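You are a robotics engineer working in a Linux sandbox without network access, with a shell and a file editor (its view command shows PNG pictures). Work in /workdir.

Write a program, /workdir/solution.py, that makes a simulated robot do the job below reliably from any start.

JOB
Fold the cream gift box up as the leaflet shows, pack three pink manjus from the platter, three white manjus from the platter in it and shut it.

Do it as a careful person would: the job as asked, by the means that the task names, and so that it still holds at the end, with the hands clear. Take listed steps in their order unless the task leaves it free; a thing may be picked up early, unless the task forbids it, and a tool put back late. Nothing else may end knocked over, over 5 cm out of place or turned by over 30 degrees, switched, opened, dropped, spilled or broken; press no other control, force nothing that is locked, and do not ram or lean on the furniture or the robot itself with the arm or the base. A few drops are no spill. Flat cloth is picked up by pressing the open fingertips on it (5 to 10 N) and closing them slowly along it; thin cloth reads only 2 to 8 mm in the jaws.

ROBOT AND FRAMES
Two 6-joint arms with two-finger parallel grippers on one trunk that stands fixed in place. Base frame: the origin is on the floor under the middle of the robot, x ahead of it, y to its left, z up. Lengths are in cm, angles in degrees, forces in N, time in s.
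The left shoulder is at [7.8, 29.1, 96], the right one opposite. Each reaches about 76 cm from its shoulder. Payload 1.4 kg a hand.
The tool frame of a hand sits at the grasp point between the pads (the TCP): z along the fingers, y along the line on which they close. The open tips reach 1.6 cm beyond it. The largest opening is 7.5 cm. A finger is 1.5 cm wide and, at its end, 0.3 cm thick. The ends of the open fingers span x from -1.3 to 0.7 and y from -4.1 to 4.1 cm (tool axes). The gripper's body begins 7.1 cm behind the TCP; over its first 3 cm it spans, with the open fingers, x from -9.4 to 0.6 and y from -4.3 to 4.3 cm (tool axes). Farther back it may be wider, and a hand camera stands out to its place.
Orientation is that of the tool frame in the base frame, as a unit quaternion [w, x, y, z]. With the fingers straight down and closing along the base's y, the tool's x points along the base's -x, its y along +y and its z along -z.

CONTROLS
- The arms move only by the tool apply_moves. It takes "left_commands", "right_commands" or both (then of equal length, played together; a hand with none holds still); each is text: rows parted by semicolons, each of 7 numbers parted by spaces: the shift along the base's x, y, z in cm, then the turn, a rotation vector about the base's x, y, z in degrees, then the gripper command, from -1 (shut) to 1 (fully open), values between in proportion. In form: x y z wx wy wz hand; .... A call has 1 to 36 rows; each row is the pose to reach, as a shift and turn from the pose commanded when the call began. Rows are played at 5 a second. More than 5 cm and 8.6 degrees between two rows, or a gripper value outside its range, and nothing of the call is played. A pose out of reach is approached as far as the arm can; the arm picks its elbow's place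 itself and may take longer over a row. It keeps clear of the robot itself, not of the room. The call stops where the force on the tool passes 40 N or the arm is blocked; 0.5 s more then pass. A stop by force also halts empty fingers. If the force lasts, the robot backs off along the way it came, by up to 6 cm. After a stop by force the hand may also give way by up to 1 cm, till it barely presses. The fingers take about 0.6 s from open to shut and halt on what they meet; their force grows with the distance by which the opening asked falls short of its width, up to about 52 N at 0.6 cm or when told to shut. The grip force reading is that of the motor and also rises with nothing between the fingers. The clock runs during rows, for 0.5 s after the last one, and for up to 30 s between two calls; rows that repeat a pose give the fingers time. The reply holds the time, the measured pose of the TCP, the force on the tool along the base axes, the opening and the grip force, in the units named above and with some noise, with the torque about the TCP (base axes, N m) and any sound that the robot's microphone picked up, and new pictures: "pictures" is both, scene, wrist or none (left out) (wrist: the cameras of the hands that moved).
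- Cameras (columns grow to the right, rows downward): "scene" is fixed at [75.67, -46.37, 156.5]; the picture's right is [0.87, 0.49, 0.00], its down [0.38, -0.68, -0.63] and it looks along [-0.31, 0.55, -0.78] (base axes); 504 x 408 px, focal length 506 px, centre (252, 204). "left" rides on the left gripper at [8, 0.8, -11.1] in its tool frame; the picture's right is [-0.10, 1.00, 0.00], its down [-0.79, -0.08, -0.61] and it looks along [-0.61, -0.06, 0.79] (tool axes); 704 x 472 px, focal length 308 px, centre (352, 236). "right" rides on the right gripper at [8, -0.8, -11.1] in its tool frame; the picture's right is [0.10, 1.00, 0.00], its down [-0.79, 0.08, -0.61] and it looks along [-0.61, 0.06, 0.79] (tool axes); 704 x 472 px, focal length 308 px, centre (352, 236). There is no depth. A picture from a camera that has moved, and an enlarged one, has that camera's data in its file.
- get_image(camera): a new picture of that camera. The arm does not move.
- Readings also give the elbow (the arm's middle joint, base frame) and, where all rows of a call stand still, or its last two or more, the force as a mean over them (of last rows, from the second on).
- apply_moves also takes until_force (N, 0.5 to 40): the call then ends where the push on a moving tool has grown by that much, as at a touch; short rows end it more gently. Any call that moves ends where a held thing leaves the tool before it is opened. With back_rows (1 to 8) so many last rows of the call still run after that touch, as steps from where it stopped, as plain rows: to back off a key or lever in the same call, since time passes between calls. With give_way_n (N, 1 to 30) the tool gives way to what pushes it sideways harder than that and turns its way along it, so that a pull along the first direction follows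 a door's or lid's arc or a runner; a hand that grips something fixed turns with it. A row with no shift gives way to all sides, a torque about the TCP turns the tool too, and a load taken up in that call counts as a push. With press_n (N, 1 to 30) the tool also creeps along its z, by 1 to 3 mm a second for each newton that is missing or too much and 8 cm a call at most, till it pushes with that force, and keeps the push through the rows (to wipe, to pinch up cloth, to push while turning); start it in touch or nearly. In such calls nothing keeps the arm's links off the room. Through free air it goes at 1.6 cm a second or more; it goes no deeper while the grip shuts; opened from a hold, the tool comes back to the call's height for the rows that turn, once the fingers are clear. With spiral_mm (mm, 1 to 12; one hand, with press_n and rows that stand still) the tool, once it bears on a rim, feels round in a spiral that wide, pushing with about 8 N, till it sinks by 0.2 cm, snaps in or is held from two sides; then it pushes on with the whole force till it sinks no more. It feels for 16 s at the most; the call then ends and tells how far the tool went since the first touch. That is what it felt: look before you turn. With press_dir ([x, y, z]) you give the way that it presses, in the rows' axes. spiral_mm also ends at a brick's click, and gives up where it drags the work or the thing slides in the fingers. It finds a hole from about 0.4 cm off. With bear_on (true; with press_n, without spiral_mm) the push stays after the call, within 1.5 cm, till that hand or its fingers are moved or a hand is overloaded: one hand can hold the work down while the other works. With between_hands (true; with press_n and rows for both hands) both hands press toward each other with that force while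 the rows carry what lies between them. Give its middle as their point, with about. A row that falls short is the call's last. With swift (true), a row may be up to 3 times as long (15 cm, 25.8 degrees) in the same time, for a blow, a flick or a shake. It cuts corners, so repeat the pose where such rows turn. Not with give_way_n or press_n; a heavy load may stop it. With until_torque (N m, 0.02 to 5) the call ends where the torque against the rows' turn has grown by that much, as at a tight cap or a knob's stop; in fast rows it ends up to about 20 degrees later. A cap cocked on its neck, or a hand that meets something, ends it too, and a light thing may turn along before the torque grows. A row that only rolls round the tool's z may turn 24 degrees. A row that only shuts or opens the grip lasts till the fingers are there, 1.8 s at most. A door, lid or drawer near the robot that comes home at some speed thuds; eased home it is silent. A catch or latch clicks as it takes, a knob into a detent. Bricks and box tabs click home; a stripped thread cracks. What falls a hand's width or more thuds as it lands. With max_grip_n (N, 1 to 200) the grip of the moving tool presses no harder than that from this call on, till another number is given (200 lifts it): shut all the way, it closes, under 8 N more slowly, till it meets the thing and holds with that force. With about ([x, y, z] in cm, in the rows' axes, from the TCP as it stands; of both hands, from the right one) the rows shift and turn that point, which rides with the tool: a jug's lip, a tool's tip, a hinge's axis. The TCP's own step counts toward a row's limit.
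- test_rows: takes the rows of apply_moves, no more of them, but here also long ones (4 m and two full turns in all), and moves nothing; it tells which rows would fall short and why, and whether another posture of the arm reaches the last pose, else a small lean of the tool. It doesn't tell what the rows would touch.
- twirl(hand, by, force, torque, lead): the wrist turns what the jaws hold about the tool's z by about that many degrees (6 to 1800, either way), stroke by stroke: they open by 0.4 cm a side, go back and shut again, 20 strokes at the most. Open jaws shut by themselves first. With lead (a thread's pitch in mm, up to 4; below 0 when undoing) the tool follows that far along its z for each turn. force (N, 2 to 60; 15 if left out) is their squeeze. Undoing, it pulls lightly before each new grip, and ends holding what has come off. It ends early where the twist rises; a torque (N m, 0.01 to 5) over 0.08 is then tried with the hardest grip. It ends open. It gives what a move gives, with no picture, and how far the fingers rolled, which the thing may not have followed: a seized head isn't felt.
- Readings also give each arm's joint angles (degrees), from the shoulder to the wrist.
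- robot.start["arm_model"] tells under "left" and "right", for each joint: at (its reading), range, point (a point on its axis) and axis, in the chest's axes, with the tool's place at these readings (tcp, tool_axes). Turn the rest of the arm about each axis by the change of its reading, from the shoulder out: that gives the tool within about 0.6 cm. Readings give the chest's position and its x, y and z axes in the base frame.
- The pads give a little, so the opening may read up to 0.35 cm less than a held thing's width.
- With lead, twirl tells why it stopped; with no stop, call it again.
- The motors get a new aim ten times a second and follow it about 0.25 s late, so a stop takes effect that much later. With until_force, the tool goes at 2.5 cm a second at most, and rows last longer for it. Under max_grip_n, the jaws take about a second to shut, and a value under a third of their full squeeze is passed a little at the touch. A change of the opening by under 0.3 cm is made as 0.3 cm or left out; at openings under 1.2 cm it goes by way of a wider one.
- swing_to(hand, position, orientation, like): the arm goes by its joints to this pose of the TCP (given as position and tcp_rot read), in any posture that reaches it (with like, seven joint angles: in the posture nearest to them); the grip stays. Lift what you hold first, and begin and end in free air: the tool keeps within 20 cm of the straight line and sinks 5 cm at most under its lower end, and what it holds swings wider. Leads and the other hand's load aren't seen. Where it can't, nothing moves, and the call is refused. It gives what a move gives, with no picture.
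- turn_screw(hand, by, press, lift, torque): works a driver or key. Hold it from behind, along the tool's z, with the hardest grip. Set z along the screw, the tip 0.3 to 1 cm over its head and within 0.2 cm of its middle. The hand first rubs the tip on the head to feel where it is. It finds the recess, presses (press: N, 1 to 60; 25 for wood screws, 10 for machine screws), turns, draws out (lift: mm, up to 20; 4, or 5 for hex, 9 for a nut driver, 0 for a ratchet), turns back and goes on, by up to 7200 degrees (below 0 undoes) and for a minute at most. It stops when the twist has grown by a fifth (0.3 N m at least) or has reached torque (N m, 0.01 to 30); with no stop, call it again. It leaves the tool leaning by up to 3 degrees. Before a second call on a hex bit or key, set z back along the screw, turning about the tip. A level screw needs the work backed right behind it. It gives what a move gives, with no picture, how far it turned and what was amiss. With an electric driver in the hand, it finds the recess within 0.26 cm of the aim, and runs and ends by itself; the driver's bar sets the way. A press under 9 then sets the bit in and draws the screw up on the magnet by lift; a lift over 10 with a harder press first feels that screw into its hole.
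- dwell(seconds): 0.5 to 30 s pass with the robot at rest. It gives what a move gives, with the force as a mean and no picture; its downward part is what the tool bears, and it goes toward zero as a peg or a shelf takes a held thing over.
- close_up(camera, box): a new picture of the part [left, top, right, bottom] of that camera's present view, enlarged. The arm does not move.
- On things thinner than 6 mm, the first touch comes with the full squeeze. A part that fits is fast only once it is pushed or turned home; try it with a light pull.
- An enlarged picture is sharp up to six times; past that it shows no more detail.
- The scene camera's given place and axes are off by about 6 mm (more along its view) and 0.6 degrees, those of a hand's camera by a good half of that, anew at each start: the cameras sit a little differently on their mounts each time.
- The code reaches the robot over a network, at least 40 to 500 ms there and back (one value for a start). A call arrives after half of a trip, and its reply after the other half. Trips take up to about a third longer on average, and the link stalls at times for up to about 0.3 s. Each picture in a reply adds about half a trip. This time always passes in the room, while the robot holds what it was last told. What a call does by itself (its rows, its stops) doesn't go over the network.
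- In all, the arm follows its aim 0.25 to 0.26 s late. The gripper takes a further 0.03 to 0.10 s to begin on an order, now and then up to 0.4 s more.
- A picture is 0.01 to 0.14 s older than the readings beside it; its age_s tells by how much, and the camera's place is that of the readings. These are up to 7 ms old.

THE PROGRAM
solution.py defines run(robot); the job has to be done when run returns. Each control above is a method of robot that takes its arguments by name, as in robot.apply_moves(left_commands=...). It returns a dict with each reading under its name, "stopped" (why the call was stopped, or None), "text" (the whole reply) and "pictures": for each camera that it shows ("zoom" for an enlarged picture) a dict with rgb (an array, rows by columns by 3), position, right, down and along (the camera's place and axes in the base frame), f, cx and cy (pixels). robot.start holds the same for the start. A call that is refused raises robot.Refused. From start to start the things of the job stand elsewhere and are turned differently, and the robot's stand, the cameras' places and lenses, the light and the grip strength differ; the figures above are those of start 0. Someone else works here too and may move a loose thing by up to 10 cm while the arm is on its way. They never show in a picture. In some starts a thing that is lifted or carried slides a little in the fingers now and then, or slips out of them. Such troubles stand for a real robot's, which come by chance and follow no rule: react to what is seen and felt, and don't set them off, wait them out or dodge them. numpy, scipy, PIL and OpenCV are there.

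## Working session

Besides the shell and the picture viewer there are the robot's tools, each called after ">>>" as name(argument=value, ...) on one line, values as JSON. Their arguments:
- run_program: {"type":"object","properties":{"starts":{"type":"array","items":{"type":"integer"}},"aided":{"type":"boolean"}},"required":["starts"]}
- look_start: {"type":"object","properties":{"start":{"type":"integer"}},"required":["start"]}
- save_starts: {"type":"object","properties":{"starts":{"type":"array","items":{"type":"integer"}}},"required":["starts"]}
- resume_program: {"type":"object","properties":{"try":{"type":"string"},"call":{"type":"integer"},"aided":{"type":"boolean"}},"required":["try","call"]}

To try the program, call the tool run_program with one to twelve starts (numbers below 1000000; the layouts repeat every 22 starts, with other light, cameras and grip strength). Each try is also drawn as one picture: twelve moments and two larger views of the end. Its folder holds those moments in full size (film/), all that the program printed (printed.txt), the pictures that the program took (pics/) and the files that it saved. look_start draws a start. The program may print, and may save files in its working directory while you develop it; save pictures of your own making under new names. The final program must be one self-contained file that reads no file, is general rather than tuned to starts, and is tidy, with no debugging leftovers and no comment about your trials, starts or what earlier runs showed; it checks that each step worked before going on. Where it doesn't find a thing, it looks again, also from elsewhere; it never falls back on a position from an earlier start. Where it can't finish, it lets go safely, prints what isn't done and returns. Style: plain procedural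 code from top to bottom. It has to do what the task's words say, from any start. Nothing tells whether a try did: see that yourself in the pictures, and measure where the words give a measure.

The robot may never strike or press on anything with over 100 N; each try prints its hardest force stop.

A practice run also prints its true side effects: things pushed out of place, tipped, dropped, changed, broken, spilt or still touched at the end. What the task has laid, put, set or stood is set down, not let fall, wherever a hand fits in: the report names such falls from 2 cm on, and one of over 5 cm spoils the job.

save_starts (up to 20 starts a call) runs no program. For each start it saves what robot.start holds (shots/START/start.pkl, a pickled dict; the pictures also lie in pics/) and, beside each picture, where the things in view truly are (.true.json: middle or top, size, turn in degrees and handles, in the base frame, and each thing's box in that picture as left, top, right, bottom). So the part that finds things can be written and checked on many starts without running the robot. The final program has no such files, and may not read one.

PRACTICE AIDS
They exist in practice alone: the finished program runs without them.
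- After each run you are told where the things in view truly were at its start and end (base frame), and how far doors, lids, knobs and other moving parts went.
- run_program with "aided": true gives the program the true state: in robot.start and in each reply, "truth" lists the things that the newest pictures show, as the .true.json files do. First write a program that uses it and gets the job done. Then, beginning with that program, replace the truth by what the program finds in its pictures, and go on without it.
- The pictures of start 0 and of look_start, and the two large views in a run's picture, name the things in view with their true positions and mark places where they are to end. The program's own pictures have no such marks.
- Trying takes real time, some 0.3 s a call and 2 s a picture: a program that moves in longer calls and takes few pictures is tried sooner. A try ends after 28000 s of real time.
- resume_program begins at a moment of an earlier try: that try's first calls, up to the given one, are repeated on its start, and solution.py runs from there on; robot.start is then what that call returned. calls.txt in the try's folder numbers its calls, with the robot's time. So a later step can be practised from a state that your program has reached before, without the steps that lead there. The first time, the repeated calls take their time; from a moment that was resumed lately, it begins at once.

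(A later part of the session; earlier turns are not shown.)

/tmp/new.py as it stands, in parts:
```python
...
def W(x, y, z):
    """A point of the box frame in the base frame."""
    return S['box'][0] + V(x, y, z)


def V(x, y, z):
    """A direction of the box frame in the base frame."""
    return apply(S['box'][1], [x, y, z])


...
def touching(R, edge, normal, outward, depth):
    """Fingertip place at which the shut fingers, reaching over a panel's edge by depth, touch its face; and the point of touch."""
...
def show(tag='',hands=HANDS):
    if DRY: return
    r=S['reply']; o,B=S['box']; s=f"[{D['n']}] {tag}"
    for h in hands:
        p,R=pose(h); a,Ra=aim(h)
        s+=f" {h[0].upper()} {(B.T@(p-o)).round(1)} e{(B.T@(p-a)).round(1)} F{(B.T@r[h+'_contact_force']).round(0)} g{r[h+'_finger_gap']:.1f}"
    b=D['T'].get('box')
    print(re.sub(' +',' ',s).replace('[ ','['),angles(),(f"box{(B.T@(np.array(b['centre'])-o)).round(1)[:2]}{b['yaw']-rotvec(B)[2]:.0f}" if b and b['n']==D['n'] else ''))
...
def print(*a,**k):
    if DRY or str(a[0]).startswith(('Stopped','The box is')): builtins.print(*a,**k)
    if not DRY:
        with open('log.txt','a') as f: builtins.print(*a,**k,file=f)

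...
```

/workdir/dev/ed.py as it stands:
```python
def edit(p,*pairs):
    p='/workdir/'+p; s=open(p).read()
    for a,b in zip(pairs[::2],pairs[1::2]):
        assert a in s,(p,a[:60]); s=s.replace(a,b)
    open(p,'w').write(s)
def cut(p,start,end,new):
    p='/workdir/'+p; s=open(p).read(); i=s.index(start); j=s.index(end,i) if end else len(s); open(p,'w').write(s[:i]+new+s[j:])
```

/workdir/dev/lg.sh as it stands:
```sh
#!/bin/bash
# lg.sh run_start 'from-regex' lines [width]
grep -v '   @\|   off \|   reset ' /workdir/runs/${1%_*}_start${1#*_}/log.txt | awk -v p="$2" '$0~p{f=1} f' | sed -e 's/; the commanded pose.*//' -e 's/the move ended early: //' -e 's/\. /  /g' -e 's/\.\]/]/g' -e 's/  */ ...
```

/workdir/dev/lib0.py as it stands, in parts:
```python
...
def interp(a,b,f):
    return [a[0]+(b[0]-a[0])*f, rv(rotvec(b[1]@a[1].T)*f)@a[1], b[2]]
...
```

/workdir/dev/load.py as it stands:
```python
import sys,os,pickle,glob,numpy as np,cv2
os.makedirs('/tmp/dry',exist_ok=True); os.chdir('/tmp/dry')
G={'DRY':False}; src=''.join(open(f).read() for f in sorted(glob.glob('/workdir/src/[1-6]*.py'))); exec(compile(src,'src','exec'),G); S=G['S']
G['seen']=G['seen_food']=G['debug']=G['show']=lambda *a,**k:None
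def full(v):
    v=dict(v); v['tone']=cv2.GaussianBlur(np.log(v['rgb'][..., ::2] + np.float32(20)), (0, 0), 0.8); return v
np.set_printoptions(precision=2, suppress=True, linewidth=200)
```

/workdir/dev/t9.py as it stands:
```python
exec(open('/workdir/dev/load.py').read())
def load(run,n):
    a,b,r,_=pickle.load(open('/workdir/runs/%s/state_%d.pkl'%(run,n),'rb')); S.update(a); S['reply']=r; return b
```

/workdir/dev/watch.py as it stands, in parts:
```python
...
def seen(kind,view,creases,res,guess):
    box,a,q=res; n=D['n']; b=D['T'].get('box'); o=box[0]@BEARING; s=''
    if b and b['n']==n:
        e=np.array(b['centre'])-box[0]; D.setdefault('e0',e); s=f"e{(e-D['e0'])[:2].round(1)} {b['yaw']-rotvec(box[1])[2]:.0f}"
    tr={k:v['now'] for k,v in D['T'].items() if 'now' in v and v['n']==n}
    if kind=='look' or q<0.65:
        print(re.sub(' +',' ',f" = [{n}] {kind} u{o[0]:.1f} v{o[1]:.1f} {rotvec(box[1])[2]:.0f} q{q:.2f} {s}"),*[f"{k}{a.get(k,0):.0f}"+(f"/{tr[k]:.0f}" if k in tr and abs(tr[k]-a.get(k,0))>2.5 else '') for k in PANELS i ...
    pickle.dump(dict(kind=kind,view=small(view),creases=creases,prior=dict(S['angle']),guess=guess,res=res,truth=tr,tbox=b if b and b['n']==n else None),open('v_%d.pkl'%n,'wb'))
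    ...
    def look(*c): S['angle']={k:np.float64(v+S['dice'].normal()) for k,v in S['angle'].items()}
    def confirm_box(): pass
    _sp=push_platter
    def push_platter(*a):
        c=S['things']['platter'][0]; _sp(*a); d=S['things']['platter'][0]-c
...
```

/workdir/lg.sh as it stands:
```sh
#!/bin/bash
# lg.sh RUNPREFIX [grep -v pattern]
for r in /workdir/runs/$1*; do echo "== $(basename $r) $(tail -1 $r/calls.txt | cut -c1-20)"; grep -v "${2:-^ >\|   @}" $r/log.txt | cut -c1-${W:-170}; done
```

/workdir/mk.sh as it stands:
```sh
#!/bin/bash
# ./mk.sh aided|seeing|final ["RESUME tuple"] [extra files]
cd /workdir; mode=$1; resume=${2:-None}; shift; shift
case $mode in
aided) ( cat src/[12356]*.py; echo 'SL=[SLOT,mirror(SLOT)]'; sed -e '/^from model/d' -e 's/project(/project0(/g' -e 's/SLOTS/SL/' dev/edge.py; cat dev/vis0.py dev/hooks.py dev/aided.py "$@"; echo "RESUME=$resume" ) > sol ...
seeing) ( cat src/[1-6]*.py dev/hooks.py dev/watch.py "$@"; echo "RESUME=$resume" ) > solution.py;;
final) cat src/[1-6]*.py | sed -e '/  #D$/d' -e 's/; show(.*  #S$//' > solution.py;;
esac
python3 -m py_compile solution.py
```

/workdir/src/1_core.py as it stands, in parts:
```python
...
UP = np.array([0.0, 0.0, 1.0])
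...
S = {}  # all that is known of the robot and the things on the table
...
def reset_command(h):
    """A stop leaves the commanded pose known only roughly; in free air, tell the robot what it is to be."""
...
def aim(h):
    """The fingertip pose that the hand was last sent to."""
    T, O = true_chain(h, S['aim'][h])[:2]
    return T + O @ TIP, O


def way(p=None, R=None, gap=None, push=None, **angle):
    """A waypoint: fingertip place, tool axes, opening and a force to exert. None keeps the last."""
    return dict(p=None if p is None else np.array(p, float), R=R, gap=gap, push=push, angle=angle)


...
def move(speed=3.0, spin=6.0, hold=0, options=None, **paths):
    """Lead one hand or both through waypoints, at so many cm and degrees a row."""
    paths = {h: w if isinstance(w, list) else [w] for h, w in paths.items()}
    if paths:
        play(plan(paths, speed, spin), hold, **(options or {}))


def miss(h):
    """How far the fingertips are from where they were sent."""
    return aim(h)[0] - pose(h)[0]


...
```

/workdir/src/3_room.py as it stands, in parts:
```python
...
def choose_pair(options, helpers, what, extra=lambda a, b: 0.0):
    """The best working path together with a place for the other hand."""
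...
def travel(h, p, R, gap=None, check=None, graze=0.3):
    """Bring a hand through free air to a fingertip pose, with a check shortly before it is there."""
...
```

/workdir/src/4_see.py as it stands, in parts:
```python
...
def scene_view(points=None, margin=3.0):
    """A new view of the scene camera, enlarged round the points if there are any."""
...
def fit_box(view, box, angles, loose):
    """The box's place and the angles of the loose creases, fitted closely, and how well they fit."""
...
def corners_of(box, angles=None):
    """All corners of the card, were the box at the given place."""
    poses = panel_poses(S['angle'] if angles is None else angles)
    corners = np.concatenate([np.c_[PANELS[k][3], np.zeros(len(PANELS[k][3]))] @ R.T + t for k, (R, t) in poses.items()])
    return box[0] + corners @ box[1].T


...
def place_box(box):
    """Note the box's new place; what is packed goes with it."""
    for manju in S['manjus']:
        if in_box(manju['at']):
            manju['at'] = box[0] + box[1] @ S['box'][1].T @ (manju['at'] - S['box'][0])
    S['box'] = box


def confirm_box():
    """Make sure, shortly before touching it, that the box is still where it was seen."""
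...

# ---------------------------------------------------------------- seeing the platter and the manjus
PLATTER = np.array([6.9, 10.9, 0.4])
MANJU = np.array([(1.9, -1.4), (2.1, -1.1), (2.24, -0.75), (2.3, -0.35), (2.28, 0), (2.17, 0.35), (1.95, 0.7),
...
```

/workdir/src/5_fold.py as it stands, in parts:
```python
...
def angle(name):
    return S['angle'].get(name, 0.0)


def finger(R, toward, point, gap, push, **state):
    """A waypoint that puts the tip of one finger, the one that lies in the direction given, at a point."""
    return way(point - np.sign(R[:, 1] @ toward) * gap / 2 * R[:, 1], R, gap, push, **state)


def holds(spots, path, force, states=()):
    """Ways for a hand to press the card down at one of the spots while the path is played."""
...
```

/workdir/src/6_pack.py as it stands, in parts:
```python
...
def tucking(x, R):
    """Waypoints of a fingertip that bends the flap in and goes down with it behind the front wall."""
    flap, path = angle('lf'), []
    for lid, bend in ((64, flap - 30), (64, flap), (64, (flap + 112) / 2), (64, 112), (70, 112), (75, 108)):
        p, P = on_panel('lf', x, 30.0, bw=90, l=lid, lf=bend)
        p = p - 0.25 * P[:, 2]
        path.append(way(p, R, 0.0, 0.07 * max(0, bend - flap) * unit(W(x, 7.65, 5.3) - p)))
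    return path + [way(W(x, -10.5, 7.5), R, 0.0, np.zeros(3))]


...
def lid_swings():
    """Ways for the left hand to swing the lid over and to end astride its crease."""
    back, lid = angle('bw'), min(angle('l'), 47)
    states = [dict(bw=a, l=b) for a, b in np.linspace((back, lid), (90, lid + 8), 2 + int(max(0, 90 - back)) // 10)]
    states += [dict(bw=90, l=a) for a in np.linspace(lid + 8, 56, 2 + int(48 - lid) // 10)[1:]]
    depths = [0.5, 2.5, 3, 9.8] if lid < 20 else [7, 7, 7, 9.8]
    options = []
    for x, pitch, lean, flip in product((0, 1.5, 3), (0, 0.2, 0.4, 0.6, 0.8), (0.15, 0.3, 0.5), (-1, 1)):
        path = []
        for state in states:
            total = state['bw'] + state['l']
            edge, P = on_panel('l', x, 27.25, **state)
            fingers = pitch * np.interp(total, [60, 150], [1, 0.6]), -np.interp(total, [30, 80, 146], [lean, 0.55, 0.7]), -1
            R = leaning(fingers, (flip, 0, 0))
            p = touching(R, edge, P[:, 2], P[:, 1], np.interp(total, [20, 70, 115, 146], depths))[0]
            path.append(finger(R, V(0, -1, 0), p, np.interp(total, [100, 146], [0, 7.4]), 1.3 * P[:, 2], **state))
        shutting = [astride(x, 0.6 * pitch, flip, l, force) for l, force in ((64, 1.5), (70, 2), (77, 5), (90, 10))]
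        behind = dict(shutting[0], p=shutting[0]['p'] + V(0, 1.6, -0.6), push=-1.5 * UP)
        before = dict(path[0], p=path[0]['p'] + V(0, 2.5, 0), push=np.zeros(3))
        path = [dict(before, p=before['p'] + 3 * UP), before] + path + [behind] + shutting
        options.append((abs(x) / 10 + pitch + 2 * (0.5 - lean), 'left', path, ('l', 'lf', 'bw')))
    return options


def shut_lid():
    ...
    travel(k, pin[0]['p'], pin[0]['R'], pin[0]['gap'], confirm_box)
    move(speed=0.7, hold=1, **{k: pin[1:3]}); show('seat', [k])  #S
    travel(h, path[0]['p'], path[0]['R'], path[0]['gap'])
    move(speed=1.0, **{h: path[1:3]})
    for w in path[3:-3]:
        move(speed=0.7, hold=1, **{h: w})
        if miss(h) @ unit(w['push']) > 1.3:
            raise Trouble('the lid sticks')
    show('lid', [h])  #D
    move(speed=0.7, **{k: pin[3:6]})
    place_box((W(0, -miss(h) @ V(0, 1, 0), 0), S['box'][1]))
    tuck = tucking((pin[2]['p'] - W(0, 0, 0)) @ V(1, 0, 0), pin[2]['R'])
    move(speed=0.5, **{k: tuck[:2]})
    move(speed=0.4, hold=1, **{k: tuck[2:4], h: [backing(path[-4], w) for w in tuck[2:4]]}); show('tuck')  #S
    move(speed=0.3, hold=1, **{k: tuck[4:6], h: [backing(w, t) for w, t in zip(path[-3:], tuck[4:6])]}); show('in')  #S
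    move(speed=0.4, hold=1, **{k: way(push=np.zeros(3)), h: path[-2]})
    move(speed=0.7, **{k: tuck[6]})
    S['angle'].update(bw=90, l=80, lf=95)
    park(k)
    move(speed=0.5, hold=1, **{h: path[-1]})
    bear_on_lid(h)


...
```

```bash
cd /workdir; dev/lg.sh 082_35 'shut the lid' 24 210; echo; for s in 25 27 29 32 33 34; do dev/lg.sh 082_$s 'shut the lid' 8 210; done
```

```text
 > shut the lid l c1.0 lf2.3 p[-0 28 10] z[0.5 -0.2] r c0.9 robot0.4 p[0 -10 7] z[-0.2 0.6] ap0.5
[524] seat R [-0.1 -7.6 3.9] e[-0.1 -0.2 -0.8] F[-0 1 8] g1.8 box[1.2 0.6]0
[540] lid L [-0.2 5.6 6.4] e[-0.2 0.7 0.2] F[-0 3 1] g7.4 bw=90 l=57 box[1.3 0.2]0
[543] tuck L [-0.2 4.7 6.7] e[-0.2 -0.4 0.5] F[1 5 2] g7.4 R [0.1 -5.8 8.1] e[0.1 -0.1 -0.6] F[0 -3 0] g0.0 l=51 lf=109 box[ 1.2 -0.9]0
[544] in L [-0.3 4.4 6 ] e[-0.3 -0.3 0.5] F[1 6 7] g7.4 R [0.1 -6.8 5 ] e[0.1 -0.5 -1.1] F[1 -2 -2] g0.0 l=65 lf=106 box[ 1.2 -0.9]0
[549] press L [-0.6 4 4.8] e[-0.6 -0.5 0.1] F[1 2 13] g7.5 l=86 box[ 1.3 -1.2]0
 = [554] look u19.5 v30.0 -46 q0.76 e[-0.1 -0.1] -0 bw51 l52 rlw92 lf52
 > move the box l c2.0 manjus0.6 p[10 -5 7] z[-0 0.3] 
[560] moved L [10.4 -2.2 3.4] e[-0.3 -0.2 -0 ] F[-0 -3 -0] g0.2 rbe=88 box[1.2 2.3]1
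 = [563] look u19.5 v31.6 -45 q0.77 e[-0 -0.1] 0
 > shut the lid l c1.1 rbe0.9 p[3 13 15] z[0.3 -0.5] r c1.0 robot0.2 p[3 -10 7] z[0 0.6] ap0.5
[568] seat R [2.6 -7.8 4.4] e[-0.4 -0.4 -0.3] F[-1 -5 15] g1.8 box[1.2 0.8]0
Trying to shut the lid: the lid sticks
 = [583] look u19.5 v31.8 -45 q0.79 e[-0.1 -0.1] 0 bw51 l53 lf47/52
 > shut the lid l c0.7 manjus2.7 p[-0 13 15] z[0.3 -0.5] r c1.0 robot0.4 p[0 -10 7] z[-0.2 0.6] ap-0.1
[588] seat R [-0.1 -8 4.5] e[-0.1 -0.6 -0.2] F[3 -6 17] g1.8 rbe=91 box[1.1 0.7]0
Trying to shut the lid: the lid sticks
 = [603] look u19.5 v31.9 -45 q0.77 e[-0 -0.1] 0 bw51 l52 lf52
 > shut the lid l c1.0 rbe1.0 p[3 13 15] z[0.3 -0.5] r c0.9 robot0.4 p[3 -10 7] z[0 0.6] ap0.5
[608] seat R [2.6 -8 4.3] e[-0.4 -0.6 -0.4] F[-1 -6 15] g1.8 box[1.2 0.7]0
Trying to shut the lid: the lid sticks
 = [623] look u19.5 v31.9 -45 q0.78 e[-0 -0.1] 0 bw52 l53 lf47/52
 > shut the lid l c0.7 rbe1.0 p[3 13 15] z[0.3 -0.5] r c1.5 robot0.7 p[3 -10 7] z[-0.2 0.7] ap0.7
[628] seat R [2.7 -7.7 4.3] e[-0.3 -0.4 -0.4] F[-1 -6 13] g1.9 box[1.1 0.9]0

 > shut the lid l c1.1 rbe1.0 p[3 28 10] z[0.6 -0.4] r c1.4 robot1.6 p[3 -10 7] z[-0.2 0.6] ap1.7
[523] seat R [3.1 -7.9 4.6] e[0.1 -0.5 -0.1] F[2 -7 16] g1.9 box[ 1 -0]-1
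[539] lid L [3.2 5.5 6.3] e[0.2 0.6 0.1] F[1 5 1] g7.4 bw=90 l=62 box[1 0]-1
[542] tuck L [3 4.4 6.1] e[0 -0 -0.1] F[-1 2 1] g7.4 R [2.9 -5.8 8.4] e[-0.1 -0.1 -0.2] F[0 -5 2] g0.0 bw=87 l=69 lf=114 box[ 1 -0.6]-1
[543] in L [3 3.8 5.4] e[-0 -0.2 -0.1] F[3 4 3] g7.4 R [3 -6.7 5.5] e[-0 -0.4 -0.6] F[-1 -3 1] g0.0 bw=90 l=78 lf=110 box[ 1 -0.6]-1
[548] press L [1.8 3.8 4.2] e[-1.2 -0 -0.5] F[0 1 12] g7.4 bw=88 l=94 lf=86 box[ 0.6 -0.8]-1
 = [553] look u18.5 v31.3 -45 q0.68 e[-0.1 -0.1] -1 lbe87 bw89 l92/95 llw42/93 lf66
 = [555] look u18.5 v31.3 -45 q0.70 e[-0.1 -0.1] -1 lbe87 bw89 l92/95 llw39/93 lf66
 > shut the lid l c1.1 rbe2.0 p[2 28 10] z[0.5 -0.2] r c1.1 robot0.6 p[2 -10 7] z[-0.2 0.6] ap1.0
[436] seat R [1.5 -8.2 4.3] e[0 -0.8 -0.4] F[1 -6 15] g1.8 fw=90 box[1.3 1 ]-0
[452] lid L [1.5 5.1 6.1] e[-0 0.3 -0.1] F[0 3 -0] g7.4 bw=90 l=62 box[1.3 1 ]-0
[455] tuck L [1.5 4.5 6.1] e[-0 -0.1 -0.1] F[-1 3 1] g7.4 R [1.7 -5.7 8.4] e[0.2 -0 -0.2] F[0 -5 2] g0.0 fw=90 lf=114 box[1.3 0.7]-0
[456] in L [1.4 4.2 5.2] e[-0.1 -0 -0.4] F[3 4 3] g7.4 R [1.6 -6.6 5.5] e[0.1 -0.3 -0.6] F[0 -2 1] g0.0 l=77 lf=104 box[1.3 0.7]-0
[461] press L [0.5 4.1 4 ] e[-1 0.2 -0.8] F[0 3 11] g7.4 l=92 box[1.2 0.7]-0
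 = [466] look u18.8 v31.8 -46 q0.65 e[ 0.1 -0.2] -0 rbe80 lbe80/90 bw87 l96/93 rlw93 llw48/93 lf84
 = [468] look u18.8 v31.8 -46 q0.64 e[ 0.1 -0.2] -0 rbe80 lbe80/90 bw87 l96/93 rlw93 llw48/93 lf84
 > shut the lid l c1.3 rbe1.0 p[3 28 10] z[0.5 -0.2] r c1.4 robot0.4 p[3 -10 7] z[-0.2 0.6] ap1.0
[561] seat R [3 -8 4.4] e[0 -0.6 -0.3] F[1 -5 14] g1.8 box[0.6 0.8]0
[577] lid L [2.9 5.4 6.1] e[-0.1 0.5 -0.1] F[1 3 1] g7.4 bw=90 l=61 box[0.6 0.8]0
[580] tuck L [2.9 4.4 6.1] e[-0.1 -0.3 -0.1] F[-1 3 1] g7.4 R [3.3 -5.8 8.5] e[0.3 -0.2 -0.2] F[0 -3 2] g0.0 bw=88 l=67 lf=114 box[0.8 0.4]0
[581] in L [2.8 3.9 5.2] e[-0.2 -0.4 -0.3] F[2 3 3] g7.4 R [3.2 -6.7 5.4] e[0.2 -0.4 -0.6] F[1 -2 0] g0.0 bw=90 l=78 lf=109 box[0.8 0.4]0
[586] press L [2.2 4 4.2] e[-0.8 -0.1 -0.6] F[-0 2 11] g7.4 bw=89 l=94 lf=86 box[0.7 0.3]0
 = [591] look u18.1 v31.9 -46 q0.58 e[-0.3 -0.5] 1 bw92/88 l88/94 rlw115 llw51/94 lf71
 = [593] look u18.2 v31.9 -46 q0.57 e[-0.3 -0.5] 1 bw92/88 l88/94 rlw112 llw51/94 lf72
 > shut the lid l c1.1 rbe2.0 p[1 29 9] z[0.5 -0.2] r c1.1 robot0.9 p[2 -10 7] z[-0.2 0.6] ap2.4
[575] seat R [1.5 -7.5 4.4] e[0 -0.2 -0.3] F[1 -5 14] g1.8 rfe=91 box[-0.4 -0.3]1
[591] lid L [1.7 5.4 6.3] e[0.2 0.6 0.1] F[2 4 0] g7.4 bw=90 l=62 box[-0.4 -0.3]1
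[594] tuck L [1.7 4.7 6.4] e[0.2 0.1 0.2] F[2 5 1] g7.4 R [1.7 -5.6 8.5] e[0.2 0.1 -0.2] F[0 -5 2] g0.0 fw=89 rfe=90 lf=116 box[-0.3 -0.9]1
[595] in L [1.6 4.3 5.2] e[0.1 0 -0.3] F[-0 3 3] g7.4 R [1.6 -6.7 5.4] e[0.1 -0.4 -0.7] F[1 -2 0] g0.0 l=80 lf=103 box[-0.3 -0.9]1
[600] press L [1.1 4.4 4.4] e[-0.4 0.4 -0.3] F[-1 2 12] g7.4 l=92 lf=88 rbe=92 rlw=88 box[-0.3 -0.9]1
 = [605] look u19.7 v32.2 -45 q0.72 e[-0.2 -0 ] 1 rbe75 bw88 l93 rlw80 llw37/94 lf87
The box is folded, packed and shut.
 > shut the lid l c1.0 leaflet2.1 p[1 28 10] z[0.6 -0.4] r c1.1 robot1.6 p[2 -10 7] z[-0.2 0.6] ap1.9
[490] seat R [1.8 -7.4 4.6] e[0.3 -0 -0.1] F[1 -4 12] g1.9 rfe=90 box[0.2 0.1]2
[506] lid L [1.5 5.7 6.3] e[0 0.9 0.1] F[1 5 1] g7.4 bw=90 l=60 box[0.2 0.1]2
[509] tuck L [1.5 4.4 6.2] e[-0 -0.2 0 ] F[0 3 1] g7.4 R [1.6 -5.7 8.6] e[0.1 -0 -0.1] F[-0 -6 2] g0.0 bw=88 l=65 lf=114 box[ 0.3 -0.8]1
[510] in L [1.5 4 5.4] e[0 -0.2 -0.1] F[2 4 3] g7.4 R [1.5 -6.6 5.4] e[-0 -0.3 -0.7] F[1 -3 0] g0.0 bw=90 l=77 lf=110 box[ 0.3 -0.8]1
[515] press L [0.4 4 4.3] e[-1.1 0.1 -0.5] F[2 0 11] g7.4 bw=88 l=94 box[-0 -1]1
 = [520] look u18.9 v31.8 -44 q0.65 e[-0.1 -0.2] -0 rbe93 bw88 l93 rlw93 lf99
 = [522] look u18.9 v31.8 -44 q0.67 e[-0 -0.3] -0 rbe93 lbe77/90 bw89 l95 lf98
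 > shut the lid l c1.0 leaflet2.1 p[2 28 10] z[0.6 -0.4] r c1.1 robot1.6 p[2 -10 7] z[-0.2 0.6] ap2.2
[445] seat R [1.7 -7.8 4.5] e[0.2 -0.4 -0.2] F[1 -6 16] g1.8 box[0.2 0 ]-0
[461] lid L [1.6 5.7 6.2] e[0.1 0.8 0 ] F[0 4 0] g7.4 bw=90 l=60 box[0.2 0.2]-0
[464] tuck L [1.4 4.2 6.1] e[-0.1 -0.2 -0.1] F[-0 3 -0] g7.4 R [1.7 -5.7 8.5] e[0.2 -0.1 -0.2] F[0 -5 3] g0.0 bw=85 l=71 lf=118 box[ 0.2 -0.7]-0
[465] in L [1.4 3.7 5.3] e[-0.1 -0.3 -0.2] F[2 3 4] g7.4 R [1.6 -6.6 5.5] e[0.1 -0.3 -0.6] F[-1 -3 0] g0.0 bw=89 l=79 lf=114 box[ 0.2 -0.7]-0
[470] press L [0.5 3.8 4.3] e[-1 0 -0.5] F[1 2 12] g7.4 l=94 rbe=91 box[ 0.2 -0.7]-0
 = [475] look u19.4 v31.5 -45 q0.67 e[-0.1 -0.1] 0 lbe79/90 bw88 l94 llw39/95 lf93
 = [477] look u19.4 v31.5 -45 q0.67 e[-0.1 -0.1] 0 lbe79/90 bw88 l94 llw39/95 lf93
```

```bash
cd /workdir; grep -h 'blocked' runs/08[235]_start31/log.txt | cut -c1-230 | head -8; grep -c blocked runs/08[02]_*/log.txt | tr '\n' ' '; echo; grep -h '@' runs/082_start35/log.txt | tail -9 | tr '\n' ' '; for s in 25 29 33 43; do echo; grep -B1 -m1 'shut the lid' runs/082_start$s/log.txt | head -1; done; grep '@' runs/082_start43/log.txt | sed -n '16,24p' | tr '\n' ' '; grep -h 'blocked' runs/08[02]_*/log.txt | sed 's/.*stopped//' | cut -c1-110 | sed 's/[0-9]\+/N/g' | sort | uniq -c
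```

```text
   # 234 stopped in row 8 (right hand): the arm was blocked; the commanded pose is now the measured one
   # 239 stopped in row 9 (right hand): the arm was blocked; the commanded pose is now the measured one
   # 265 stopped in row 14 (right hand): the arm was blocked (hand on something outside); the commanded pose is now the measured one
Trying to fold the tuck flap: the move ended early: stopped in row 14 (right hand): the arm was blocked (hand on something outside); the commanded pose is now the measured one
   # 279 stopped in row 16 (right hand): the arm was blocked (hand on something outside); the commanded pose is now the measured one
Trying to fold the tuck flap: the move ended early: stopped in row 16 (right hand): the arm was blocked (hand on something outside); the commanded pose is now the measured one
   # 302 stopped in row 16 (right hand): the arm was blocked (hand on something outside); the commanded pose is now the measured one
Trying to fold the tuck flap: the move ended early: stopped in row 16 (right hand): the arm was blocked (hand on something outside); the commanded pose is now the measured one
runs/080_start16/log.txt:2 runs/080_start18/log.txt:3 runs/080_start2/log.txt:1 runs/080_start20/log.txt:11 runs/080_start3/log.txt:1 runs/080_start4/log.txt:1 runs/080_start7/log.txt:11 runs/080_start9/log.txt:1 runs/082_start25/log.txt:1 runs/082_start27/log.txt:1 runs/082_start28/log.txt:0 runs/082_start29/log.txt:3 runs/082_start30/log.txt:1 runs/082_start31/log.txt:16 runs/082_start32/log.txt:10 runs/082_start33/log.txt:1 runs/082_start34/log.txt:1 runs/082_start35/log.txt:2 runs/082_start40/log.txt:0 runs/082_start43/log.txt:1 
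   @ 482 cpu 141 wall 1716    @ 502 cpu 143 wall 1758    @ 520 cpu 146 wall 1797    @ 555 cpu 151 wall 1932    @ 564 cpu 154 wall 1955    @ 584 cpu 158 wall 2011    @ 604 cpu 162 wall 2062    @ 624 cpu 166 wall 2114    @ 644 cpu 170 wall 2171 
   @ 519 cpu 142 wall 1712

   @ 557 cpu 163 wall 1852

   @ 486 cpu 133 wall 1690

   @ 276 cpu 93 wall 1097    @ 294 cpu 98 wall 1175    @ 312 cpu 102 wall 1234    @ 331 cpu 106 wall 1316    @ 340 cpu 107 wall 1340    @ 357 cpu 112 wall 1414    @ 366 cpu 114 wall 1442    @ 377 cpu 116 wall 1488    @ 394 cpu 120 wall 1529       9  in row N (left hand): the arm was blocked; the commanded pose is now the measured one
     32  in row N (right hand): the arm was blocked (hand on something outside); the commanded pose is now the measur
      4  in row N (right hand): the arm was blocked (hand on something outside); the commanded pose is now the measure
     23  in row N (right hand): the arm was blocked; the commanded pose is now the measured one
```

```bash
cd /workdir; for r in 082_32 080_7 080_20 082_29; do grep -v '   @\|   off \|   reset \|^Trying' runs/${r%_*}_start${r#*_}/log.txt | grep -B1 'hand on something' | grep -v '^--' | sed -e 's/; the commanded pose.*//' -e 's/\. /  /g' -e 's/\.\]/]/g' -e 's/  */ /g' -e 's/the arm was blocked//' | cut -c1-150 | head -8; echo; done; cat dev/x_block.py
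```

```text
 > fold the right wing l c0.0 lf3.2 p[12 19 3] z[-0.1 0 ] r c2.3 robot0.4 p[-4 20 0] z[0.2 0.7] ap-0.0
 # 314 stopped in row 14 (right hand):  (hand on something outside)
 > fold the right wing l c0.2 lf3.2 p[12 19 3] z[-0.1 0 ] r c2.4 robot0.2 p[-5 20 0] z[0.2 0.7] ap-0.2
 # 328 stopped in row 15 (right hand):  (hand on something outside)
 > fold the right wing l c0.4 lf3.2 p[12 19 3] z[-0.1 -0 ] r c2.4 robot-0.1 p[-5 20 0] z[0.2 0.7] ap0.3
 # 355 stopped in row 15 (right hand):  (hand on something outside)
 > fold the right wing l c0.9 lf3.2 p[12 19 3] z[-0.1 -0 ] r c2.2 robot0.8 p[-7 15 0] z[-0.2 0.7] ap0.5
 # 372 stopped in row 15 (right hand):  (hand on something outside)

 > fold the right wing l c0.0 lf3.1 p[12 19 3] z[-0.1 0 ] r c2.3 robot0.5 p[-4 20 0] z[0.2 0.7] ap0.2
 # 356 stopped in row 12 (right hand):  (hand on something outside)
 > fold the right wing l c0.0 lf3.2 p[12 19 3] z[-0.1 0 ] r c2.5 robot0.0 p[-4 19 0] z[-0 0.7] ap-0.0
 # 374 stopped in row 15 (right hand):  (hand on something outside)
 > fold the right wing l c0.5 lf3.2 p[12 19 3] z[-0.1 0 ] r c2.7 robot0.3 p[-4 19 0] z[0.2 0.7] ap0.2
 # 397 stopped in row 15 (right hand):  (hand on something outside)
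 > fold the right wing l c0.5 lf3.2 p[12 19 3] z[-0.1 0 ] r c2.3 robot-0.3 p[-7 17 0] z[-0.2 0.5] ap-0.3
 # 414 stopped in row 13 (right hand):  (hand on something outside)

 > fold the right wing l c0.1 lf3.3 p[12 19 3] z[-0.1 -0 ] r c2.3 robot1.2 p[-7 18 0] z[-0.3 0.7] ap0.7
 # 369 stopped in row 16 (right hand):  (hand on something outside)


def work(a,b,*x,**k): raise Done()
def take_places(options, spots, what, force, extra=in_line, states=()):
    a, b = choose_pair(options, holds(spots, options[0][2], force, states), what, extra)
    h, w0 = b['hand'], b['path'][0]
    print('R',(S['box'][1].T@w0['R']).round(2).T.tolist(),'push',S['box'][1].T@w0['push'],'cal',S['cal'][h][:21].round(2))
    def rd(tag):
        print(tag,'dq',(S['sent'][h]-np.array(S['reply'][h+'_joint angles'])[JOINTS]).round(0),'room %.1f'%clearance(h,joints(h)[None],0.0,touch=('table',))[0][0],WHY[0][1],end=' '); show('',[h])
    for k,(dy,dR,pitch,roll) in enumerate(((0,0,25,90),(2.5,0,25,90),(0,0,25,0),(0,0,35,0),(2,0,35,0),(2,0,35,90),(0,0,45,0))):
        w=dict(w0,p=w0['p']+V(0,dy,0),R=w0['R'] if k<2 else tool(h,w0['p'],pitch,0,roll))
        try: travel(h, w['p'] - 2.5 * w['R'][:, 2], w['R'], 0.0)
        except Trouble as t: print(t); continue
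        move(speed=0.7, **{h: way(w['p'])}); rd('touch %s %s %s'%(dy,pitch,roll))
        for f in (0.3,1):
            try: move(speed=0.7, **{h: way(w['p'], push=f*w['push'])}); rd(f)
            except Stop as t: rd('STOP'); break
            if k==0 and f==0.3:
                cv2.imwrite('pic_s.png',scene_view(W(0,10,5)+grid(12,12),2)['rgb'].astype(np.uint8)[...,::-1])
        move(**{h:way(push=np.zeros(3))}); move(**{h:way(w['p']+8*UP,w['R'])}); reset_command(h)
    raise Done()
class Done(Exception): pass
_run=run
def run(robot):
    try: _run(robot)
    except Done: pass
```

```bash
cd /workdir; for r in 083 085; do grep -v '   @\|   off \|   reset \|^Trying' runs/${r}_start31/log.txt | sed -e 's/; the commanded pose.*//' -e 's/\. /  /g' -e 's/\.\]/]/g' -e 's/  */ /g' -e 's/the arm was blocked//' -e 's/box\[.*//' -e 's/room [^ ]* [a-z]*//' -e 's/ g0.0//' | cut -c1-130 | head -28; echo; done
```

```text
 > fold the tuck flap l c0.0 lf7.0 p[0 29 3] z[-0 -0.1] r c0.7 lbe1.2 p[-3 18 0] z[-0.1 0.4] ap1.2
touch dq [-0 1 -0 1 -0 -0] rot [ 0 -0 0]  [263] R [-3.2 17.5 0.2] e[-0.2 0 -0.1] F[2 -5 1] ls=89 lbe=91 rbe=91 
0.3 dq [-0 2 2 4 -1 0] rot [-1 0 0]  [264] R [-3.4 17.2 -0.2] e[-0.4 -0.3 -0.5] F[-2 3 7] 
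 # 265 stopped in row 3 (right hand):  (hand on something outside)
STOP dq [0 0 0 0 0 0] rot [0 0 0]  [265] R [-3.3 17.6 0.1] e[0 0 0] F[0 -2 0] 
touch dq [-0 2 -3 2 0 -0] rot [ 0 -0 -0]  [270] R [-3.1 17.3 0.3] e[-0.1 -0.2 -0 ] F[1 -5 0] 
 # 271 stopped in row 10 (right hand):  (hand on something outside)
STOP dq [0 0 0 0 0 0] rot [-0 0 0]  [271] R [-3.5 17.3 0 ] e[0 0 0] F[2 -6 2] 
touch dq [ 0 1 -1 1 -0 0] rot [ 0 -0 -0]  [276] R [-2.9 17.6 0.2] e[0.1 0.1 -0.1] F[1 -5 0] 
 # 277 stopped in row 10 (right hand):  (hand on something outside)
STOP dq [0 0 0 0 0 0] rot [1 0 0]  [277] R [-3.4 17.6 0.3] e[0 0 0] F[3 -5 2] 

 > fold the tuck flap l c0.0 lf7.0 p[0 29 3] z[-0 -0.1] r c0.7 lbe1.2 p[-3 18 0] z[-0.1 0.4] ap1.2
R [[0.95, 0.3, -0.0], [0.27, -0.86, -0.42], [-0.13, 0.4, -0.91]] push [ -0.38 1.21 -19 ] cal [-0.87 1.55 -2.18 7.77 -1.62 1.48 0 0
touch 0 25 90 dq [-0 1 -2 1 0 -0]  [263] R [-3.2 17.5 0.2] e[-0.2 -0 -0.1] F[3 -6 1] ls=89 lbe=91 rbe=91 
0.3 dq [-0 2 3 3 -1 0]  [264] R [-3.2 17.2 -0.3] e[-0.2 -0.3 -0.6] F[-2 2 7] 
 # 266 stopped in row 7 (right hand):  (hand on something outside)
STOP dq [0 0 0 0 0 0]  [266] R [-3.6 17.8 0.5] e[0 0 0] F[2 -5 2] 
the right hand cannot reach [36.8 27.3 74.6]
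the right hand cannot reach [35 25.6 74.6]
touch 0 35 0 dq [-0 2 -2 2 -0 0]  [271] R [-3.2 17.5 0.5] e[-0.2 0 0.2] F[1 -6 2] 
0.3 dq [-0 3 1 5 0 -0]  [272] R [-3.4 17.3 0.1] e[-0.4 -0.2 -0.2] F[-2 4 6] 
 # 273 stopped in row 7 (right hand):  (hand on something outside)
STOP dq [0 0 0 0 0 0]  [273] R [-3.5 17.4 0.3] e[0 0 0] F[2 -7 1] 
 = [284] look u9.3 v26.4 -45 q0.80 e[ 0 -0.2] 1 lf-2
 > fold the tuck flap l c0.1 lf7.0 p[3 29 3] z[-0 -0.1] r c1.1 lbe1.2 p[-0 18 0] z[-0.1 0.4] ap1.0
R [[0.97, 0.26, -0.0], [0.23, -0.88, -0.42], [-0.11, 0.41, -0.91]] push [ -0.38 1.42 -22 ] cal [-0.87 1.55 -2.18 7.77 -1.62 1.48 0
touch 0 25 90 dq [-0 1 -2 1 0 -0]  [288] R [-0.1 17.4 0.3] e[-0.1 -0.1 -0 ] F[1 -5 -0] rs=90 
0.3 dq [-0 4 1 5 -1 0]  [289] R [-0.5 16.9 -0.3] e[-0.5 -0.6 -0.6] F[-3 3 8] 
 # 291 stopped in row 8 (right hand):  (hand on something outside)
STOP dq [0 0 0 0 0 0]  [291] R [-0.8 17.7 0.4] e[0 0 0] F[2 -5 1] 
the right hand cannot reach [38.9 25.3 74.6]
the right hand cannot reach [37.1 23.6 74.6]
touch 0 35 0 dq [-0 1 -1 0 0 0]  [296] R [0 17.5 0.5] e[0 0 0.2] F[1 -5 0] 
0.3 dq [-0 4 2 5 0 -0]  [297] R [-0.2 17.2 -0 ] e[-0.2 -0.3 -0.3] F[-2 4 8] 
 # 298 stopped in row 8 (right hand):  (hand on something outside)
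STOP dq [0 0 0 0 0 0]  [298] R [-0.6 17.8 0.7] e[0 0 0] F[2 -5 1] 
 # 303 stopped in row 4 (right hand):  (hand on something outside)
 # 304 stopped in row 1 (right hand): 
While withdrawing: the move ended early: stopped in row 1 (right hand): 
```

```bash
cd /workdir; ls runs/082_start31 | grep -v 'pkl' | tr '\n' ' '; sed -n '263,266p' runs/082_start31/calls.txt | cut -c1-400
```

```text
calls.txt film film.png log.txt pics printed.txt solution.py 263 754.2 s close_up
264 755.2 s apply_moves
265 759.2 s apply_moves
266 760.9 s apply_moves
```

```bash
cd /workdir; cat > /tmp/t.py <<'E'
exec(open('/workdir/dev/t9.py').read())
import re
class Got(Exception): pass
def tp(options, spots, what, force, extra=G['in_line'], states=()):
    a,b=G['choose_pair'](options, G['holds'](spots, options[0][2], force, states), what, extra); raise Got(b)
G['take_places']=tp
names={'tuck flap':'lf','right wing':'rlw','left wing':'llw'}
for run in sys.argv[1:]:
    L=open('/workdir/runs/%s/log.txt'%run).read().split('\n'); n=None; tries={}
    for i,l in enumerate(L):
        m=re.match(r'   @ (\d+)',l)
        if m: n=int(m.group(1))
        m=re.match(r' > fold the (tuck flap|right wing|left wing)',l)
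        if m and n:
            name=names[m.group(1)]; load(run,n); S['attempt']=tries.get(name,0); tries[name]=S['attempt']+1
            if name=='llw' or S['attempt']>4: continue
            try: G['fold_up'](name,113 if name=='lf' else 151)
            except Got as g: b=g.args[0]
            except Exception as e: print(e); continue
            h,w=b['hand'],b['path'][0]; q=G['posture'](h,w['p'],w['R']); ld=G['led'](h,q,w['push'])
            blocked=any('hand on' in x for x in L[i+1:i+3])
            print(run[-2:],name,h[0],'B' if blocked else '-',((w['p']-S['box'][0])@S['box'][1]).round(0)[:2],re.findall(r'p\[[^]]*\]',l)[1],'q',q.round(0),'lead',(ld-q).round(0),'%.0f'%np.linalg.norm(G['chain'](h,ld)[0]-G['chain'](h,q)[0]),flush=True)
E
(python3 /tmp/t.py 082_start{31,25,27,29,30} > /tmp/a.txt &) ; python3 /tmp/t.py 082_start{32,33,34,35,43} > /tmp/b.txt; sleep 15; cat /tmp/a.txt /tmp/b.txt | sed -e 's/\.\([] ]\)/\1/g' -e 's/  */ /g'
```

```text
31 lf r B [-3 18] p[-3 18 0] q [ 69 80 32 35 93 -85] lead [-0 9 5 14 -5 2] 19
31 lf r B [ 0 18] p[0 18 0] q [ 67 74 44 29 93 -85] lead [-0 10 5 16 -6 3] 21
31 lf r B [ 3 17] p[3 17 0] q [ 64 70 53 25 93 -85] lead [-0 10 5 16 -6 3] 21
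31 lf r B [ 0 17] p[0 17 0] q [ 68 71 50 26 93 -85] lead [-0 10 5 16 -6 3] 21
31 lf r B [-0 17] p[-0 17 0] q [ 68 72 50 26 93 -85] lead [-0 10 5 16 -6 3] 21
25 lf r - [-3 18] p[-3 18 0] q [ 66 82 30 43 92 -88] lead [ 0 9 5 11 -5 2] 17
25 rlw r - [-7 19] p[-7 19 0] q [ 68 81 39 15 104 -10] lead [ 0 9 5 13 -5 1] 19
25 rlw r - [-4 15] p[-4 15 0] q [ 69 76 43 26 105 -7] lead [ 0 10 5 11 -6 2] 18
27 lf r - [ 3 18] p[3 18 0] q [ 62 71 52 27 92 -84] lead [-0 9 5 13 -5 2] 18
27 rlw r - [-4 18] p[-4 18 0] q [ 69 80 34 26 105 -3] lead [-0 9 5 12 -5 1] 17
29 lf r - [-0 18] p[-0 18 0] q [ 66 76 41 33 93 -86] lead [-0 9 5 13 -6 2] 18
29 rlw r - [-4 19] p[-4 19 0] q [ 69 75 48 7 105 -7] lead [-0 9 5 15 -5 1] 19
29 rlw r B [-7 18] p[-7 18 0] q [68 71 55 4 91 1] lead [-0 10 6 18 -0 0] 22
29 rlw r - [-2 18] p[-2 18 0] q [ 68 77 38 25 106 -4] lead [-0 10 5 13 -6 1] 20
30 lf r - [ 3 17] p[3 17 0] q [ 61 68 66 15 93 -83] lead [ 0 8 4 12 -5 2] 17
30 rlw r - [-7 16] p[-7 16 0] q [ 69 77 42 30 92 -39] lead [ 0 8 4 9 -3 1] 15
32 lf r - [ 6 17] p[6 17 0] q [50 64 73 9 87 87] lead [-0 8 4 13 6 -2] 17
32 rlw r - [-7 15] p[-7 15 0] q [ 70 72 51 22 92 -41] lead [-0 8 4 10 -4 2] 16
32 rlw r - [-5 17] p[-5 17 0] q [ 67 74 47 24 92 -41] lead [-0 10 5 12 -4 2] 18
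32 rlw r - [-4 18] p[-4 18 0] q [ 67 75 45 26 92 -41] lead [-0 10 5 12 -4 2] 19
33 lf r - [ 3 18] p[3 18 0] q [52 66 69 11 87 87] lead [ 0 8 4 13 6 -2] 17
33 rlw r - [-7 20] p[-7 20 0] q [ 69 79 42 14 103 -6] lead [ 0 9 5 12 -4 1] 18
33 rlw r - [-5 15] p[-5 15 0] q [ 68 70 54 21 91 -41] lead [ 0 10 5 12 -4 2] 18
34 lf r - [-0 17] p[-0 17 0] q [55 68 65 13 87 90] lead [ 0 8 5 14 6 -2] 18
34 rlw r - [-7 17] p[-7 17 0] q [ 69 82 30 33 91 -38] lead [ 0 9 5 10 -3 1] 17
35 lf r - [-3 17] p[-3 17 0] q [ 67 80 32 39 92 -84] lead [ 0 9 5 12 -6 2] 17
35 rlw r - [-7 19] p[-7 19 0] q [ 69 80 40 12 104 -5] lead [ 0 9 5 14 -5 1] 19
35 rlw r - [-7 19] p[-7 19 0] q [ 69 78 44 10 104 -5] lead [ 0 10 6 16 -5 1] 22
35 rlw r - [-5 19] p[-5 19 0] q [ 67 75 49 7 104 -5] lead [ 0 10 6 16 -5 1] 22
43 lf r - [ 0 17] p[0 17 0] q [ 64 78 38 38 90 -88] lead [ 0 9 5 11 -5 2] 17
43 rlw r - [-7 20] p[-7 20 0] q [ 69 80 41 13 102 -10] lead [ 0 9 5 13 -4 1] 19
43 rlw r - [-7 20] p[-7 20 0] q [65 80 39 15 88 -2] lead [ 0 10 6 15 0 -0] 21
```

```bash
cd /workdir; cat > /tmp/e.py <<'E'
from ed import *
edit('src/6_pack.py','''    back, lid = angle('bw'), min(angle('l'), 47)
    states = [dict(bw=a, l=b) for a, b in np.linspace((back, lid), (90, lid + 8), 2 + int(max(0, 90 - back)) // 10)]
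    states += [dict(bw=90, l=a) for a in np.linspace(lid + 8, 56, 2 + int(48 - lid) // 10)[1:]]
    depths = [0.5, 2.5, 3, 9.8] if lid < 20 else [7, 7, 7, 9.8]
    options = []
''','''    back, lid = angle('bw'), min(angle('l'), 53)
    upright = min(lid + 8, 54)
    states = [dict(bw=a, l=b) for a, b in np.linspace((back, lid), (90, upright), 2 + int(max(0, 90 - back)) // 10)]
    states += [dict(bw=90, l=a) for a in np.linspace(upright, 56, 2 + int(56 - upright) // 10)[1:]]
    # A lid that is creased already is pushed low, or it would bend on and its wings would catch the back ears.
    low = np.interp(lid, [20, 45], [7, 12.5])
    depths = [0.5, 2.5, 3, 9.8] if lid < 20 else [low, low, low, low - 1]
    options = []
''','''            p = touching(R, edge, P[:, 2], P[:, 1], np.interp(total, [20, 70, 115, 146], depths))[0]
            path.append(finger(R, V(0, -1, 0), p, np.interp(total, [100, 146], [0, 7.4]), 1.3 * P[:, 2], **state))
''','''            depth = np.interp(total, [20, 70, 115, 146], depths) if total < 145 else 9.8
            p = touching(R, edge, P[:, 2], P[:, 1], depth)[0]
            force = np.interp(depth, [9.8, 12.5], [1.3, 2.5])
            path.append(finger(R, V(0, -1, 0), p, np.interp(total, [100, 146], [0, 7.4]), force * P[:, 2], **state))
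''','''    show('lid', [h])  #D
    move(speed=0.7, **{k: pin[3:6]})
    place_box((W(0, -miss(h) @ V(0, 1, 0), 0), S['box'][1]))
    tuck = tucking((pin[2]['p'] - W(0, 0, 0)) @ V(1, 0, 0), pin[2]['R'])
''','''    show('lid', [h])  #D
    for _ in range(3):
        short = 62 - sight_lid()
        if short < 2:
            break
        path = [dict(w, p=w['p'] + min(short, 6) * V(0, -0.035, -0.07)) for w in path]
        move(speed=0.7, hold=1, **{h: path[-4]}); show('lower', [h])  #S
    move(speed=0.7, **{k: pin[3:6]})
    tuck = tucking((pin[2]['p'] - W(0, 0, 0)) @ V(1, 0, 0), pin[2]['R'])
''',"""        p = p - 0.25 * P[:, 2]
""","""        p = p - 0.25 * P[:, 2] + V(0, 0.6, 0)
""")
edit('src/4_see.py','''# ---------------------------------------------------------------- seeing the platter and the manjus
''','''def sight_lid():
    """The angle of the lid while a hand holds it half shut; the box's place is noted too."""
    angles = {**S['angle'], 'bw': 90}
    view = scene_view(corners_of(S['box'], {**angles, 'l': 45}))
    box, angles, fit = max((fit_box(view, S['box'], {**angles, 'l': lid}, ['l', 'lf', 'rlw', 'llw']) for lid in range(48, 72, 3)),
                           key=lambda o: o[2])
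    seen('look', view, ('l', 'lf'), (box, angles, fit), S['box'])  #D
    if fit < 0.45:
        return 62
    place_box(box)
    return angles['l']


# ---------------------------------------------------------------- seeing the platter and the manjus
''')
E
cd dev; PYTHONPATH=. python3 /tmp/e.py; python3 - <<'E'
s=open('/workdir/dev/watch.py').read()
s=s.replace("    def confirm_box(): pass\n","    def confirm_box(): pass\n    def sight_lid(): return 62\n")
open('/workdir/dev/watch.py','w').write(s)
E
cat > x_block.py <<'E'

_tp=take_places
def take_places(options, spots, what, force, extra=in_line, states=()):
    a, b = choose_pair(options, holds(spots, options[0][2], force, states), what, extra)
    h, w = b['hand'], b['path'][0]; k=a['hand']
    for mode in ('slow','other','calls','plain'):
        travel(h, w['p'] - 2.5 * w['R'][:, 2], w['R'], 0.0)
        move(speed=0.7, **{h: way(w['p'])})
        try:
            if mode=='slow': move(**{h:[way(push=f*w['push']) for f in np.linspace(0,1,25)]})
            if mode=='other': move(**{h:way(push=w['push']),k:way(aim(k)[0]+5*UP)})
            if mode=='calls':
                for f in np.linspace(0,1,6)[1:]: move(**{h:way(push=f*w['push'])})
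            if mode=='plain': move(**{h:way(push=w['push'])})
            show(mode+' ok',[h])
        except Stop as t: show(mode+' STOP',[h])
        move(**{h:way(push=np.zeros(3))}); move(**{h:way(w['p']+8*UP,w['R'])}); reset_command(h)
    raise Done()
class Done(Exception): pass
_run=run
def run(robot):
    try: _run(robot)
    except Done: pass
E
cd ..; grep -B1 -m1 '> pack' runs/082_start30/log.txt | head -1; grep '@' runs/082_start30/log.txt | sed -n 16,19p; grep -B3 -m1 '> pack' runs/082_start25/log.txt | head -3
./mk.sh seeing "[('082_start31',260,2),('082_start35',520,7),('082_start35',564,7),('082_start30',318,3),('082_start43',412,4)]" dev/x_block.py; ls runs/082_start43/state_41* runs/082_start31/state_26*
```

```text
   @ 338 cpu 104 wall 1310
   @ 292 cpu 94 wall 1149
   @ 301 cpu 96 wall 1170
   @ 318 cpu 100 wall 1239
   @ 327 cpu 102 wall 1267
 > crease the back wall l c0.0 robot1.5 p[-10. -2. 7.] z[0. 0.4] 
 = [360] look u19.5 v32.1 -45 q0.82 e[-0.1 -0.1] -1 bw25 lf63
   @ 361 cpu 105 wall 1357
runs/082_start31/state_260.pkl
runs/082_start43/state_412.pkl
```

```bash
cd /workdir; ./mk.sh seeing "[('082_start31',260,2),('082_start35',520,7),('082_start35',564,7),('082_start30',338,3),('082_start43',412,4)]" dev/x_block.py
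```

```text
(no output)
```

>>> resume_program(try="082_start31", call=260, aided=true)

```text
start 31: the program ran to its end; ended at 797 s after 28 calls; force stops 0; side effects: none; picture: runs/086_start31/film.png
truly, at the start (base frame, cm): cream gift box middle [37.3, 16.7, 72.1], turned -44.0 degrees; pink manju middle [48.6, -6.6, 74.2], turned -45.0 degrees; cream gift box inside top [37.4, 16.8, 72.3], turned -44.0 degrees; pink manju middle [59.6, 4.5, 74.2], turned -45.0 degrees; pink manju middle [54.1, -1.1, 74.2], turned -45.0 degrees; white manju middle [59.8, -6.7, 74.2], turned -45.0 degrees; white manju middle [65.3, -1.2, 74.2], turned -45.0 degrees; white manju middle [54.2, -12.2, 74.2], turned -45.0 degrees; cream gift box left front ear middle [21.0, 18.1, 72.1], turned to -0.0 degrees (shut 90.0, open 0.0); cream gift box front wall middle [30.2, 9.3, 72.1], turned to -0.0 degrees (shut 90.0, open 0.0); cream gift box left side middle [28.1, 25.5, 72.1], turned to 0.0 degrees (shut 90.0, open 0.0); cream gift box wall top middle [28.2, 7.2, 72.1], turned to -0.0 degrees (shut 90.0, open 0.0); cream gift box inner wall middle [26.2, 5.2, 72.1], turned to -0.0 degrees (shut 90.0, open 0.0); cream gift box left back ear middle [35.2, 32.8, 72.1], turned to 0.0 degrees (shut 90.0, open 0.0); cream gift box back wall middle [44.4, 24.1, 72.1], turned to -0.0 degrees (shut 90.0, open 0.0); cream gift box right front ear middle [39.3, 0.5, 72.1], turned to -0.0 degrees (shut 90.0, open 0.0)
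truly, at the end (base frame, cm): cream gift box middle [26.1, 11.6, 72.2], turned -44.0 degrees; pink manju middle [48.6, -6.6, 74.2], turned -45.0 degrees; cream gift box inside top [26.2, 11.7, 72.3], turned -44.0 degrees; pink manju middle [59.6, 4.5, 74.2], turned -45.0 degrees; pink manju middle [54.1, -1.1, 74.2], turned -45.0 degrees; white manju middle [59.8, -6.7, 74.2], turned -45.0 degrees; white manju middle [65.3, -1.2, 74.2], turned -45.0 degrees; white manju middle [54.2, -12.2, 74.2], turned -45.0 degrees; cream gift box lid middle [40.0, 25.9, 72.1], turned to 0.0 degrees (shut 90.0, open 0.0); cream gift box back wall middle [33.2, 18.9, 72.2], turned to -0.0 degrees (shut 90.0, open 0.0); cream gift box left back ear middle [25.9, 21.9, 74.7], turned to 90.7 degrees (shut 90.0, open 0.0); cream gift box left lid wing middle [31.8, 34.2, 72.2], turned to 0.1 degrees (shut 90.0, open 0.0); cream gift box right back ear middle [36.4, 11.7, 74.7], turned to 91.2 degrees (shut 90.0, open 0.0); cream gift box lid flap middle [46.4, 32.5, 72.2], turned to 0.0 degrees (shut 90.0, open 0.0); cream gift box right lid wing middle [48.5, 18.0, 72.2], turned to 0.3 degrees (shut 90.0, open 0.0); cream gift box left side middle [18.8, 18.7, 74.7], turned to 89.2 degrees (shut 90.0, open 0.0)
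truly, parts that move: cream gift box left front ear turns from 90 (shut) to 0 (open) degrees: -0 at the start, -0 to -0 on the way, -0 at the end; cream gift box front wall turns from 90 (shut) to 0 (open) degrees: -0 at the start, -0 to -0 on the way, -0 at the end; cream gift box left side turns from 90 (shut) to 0 (open) degrees: 0 at the start, 0 to 89.2 on the way, 89.2 at the end; cream gift box wall top turns from 90 (shut) to 0 (open) degrees: -0 at the start, -0 to -0 on the way, -0 at the end; cream gift box inner wall turns from 90 (shut) to 0 (open) degrees: -0 at the start, -0 to -0 on the way, -0 at the end; cream gift box left back ear turns from 90 (shut) to 0 (open) degrees: 0 at the start, 0 to 90.7 on the way, 90.7 at the end; cream gift box back wall turns from 90 (shut) to 0 (open) degrees: -0 at the start, -0.3 to -0 on the way, -0 at the end; cream gift box right front ear turns from 90 (shut) to 0 (open) degrees: -0 at the start, -0 to -0 on the way, -0 at the end
```

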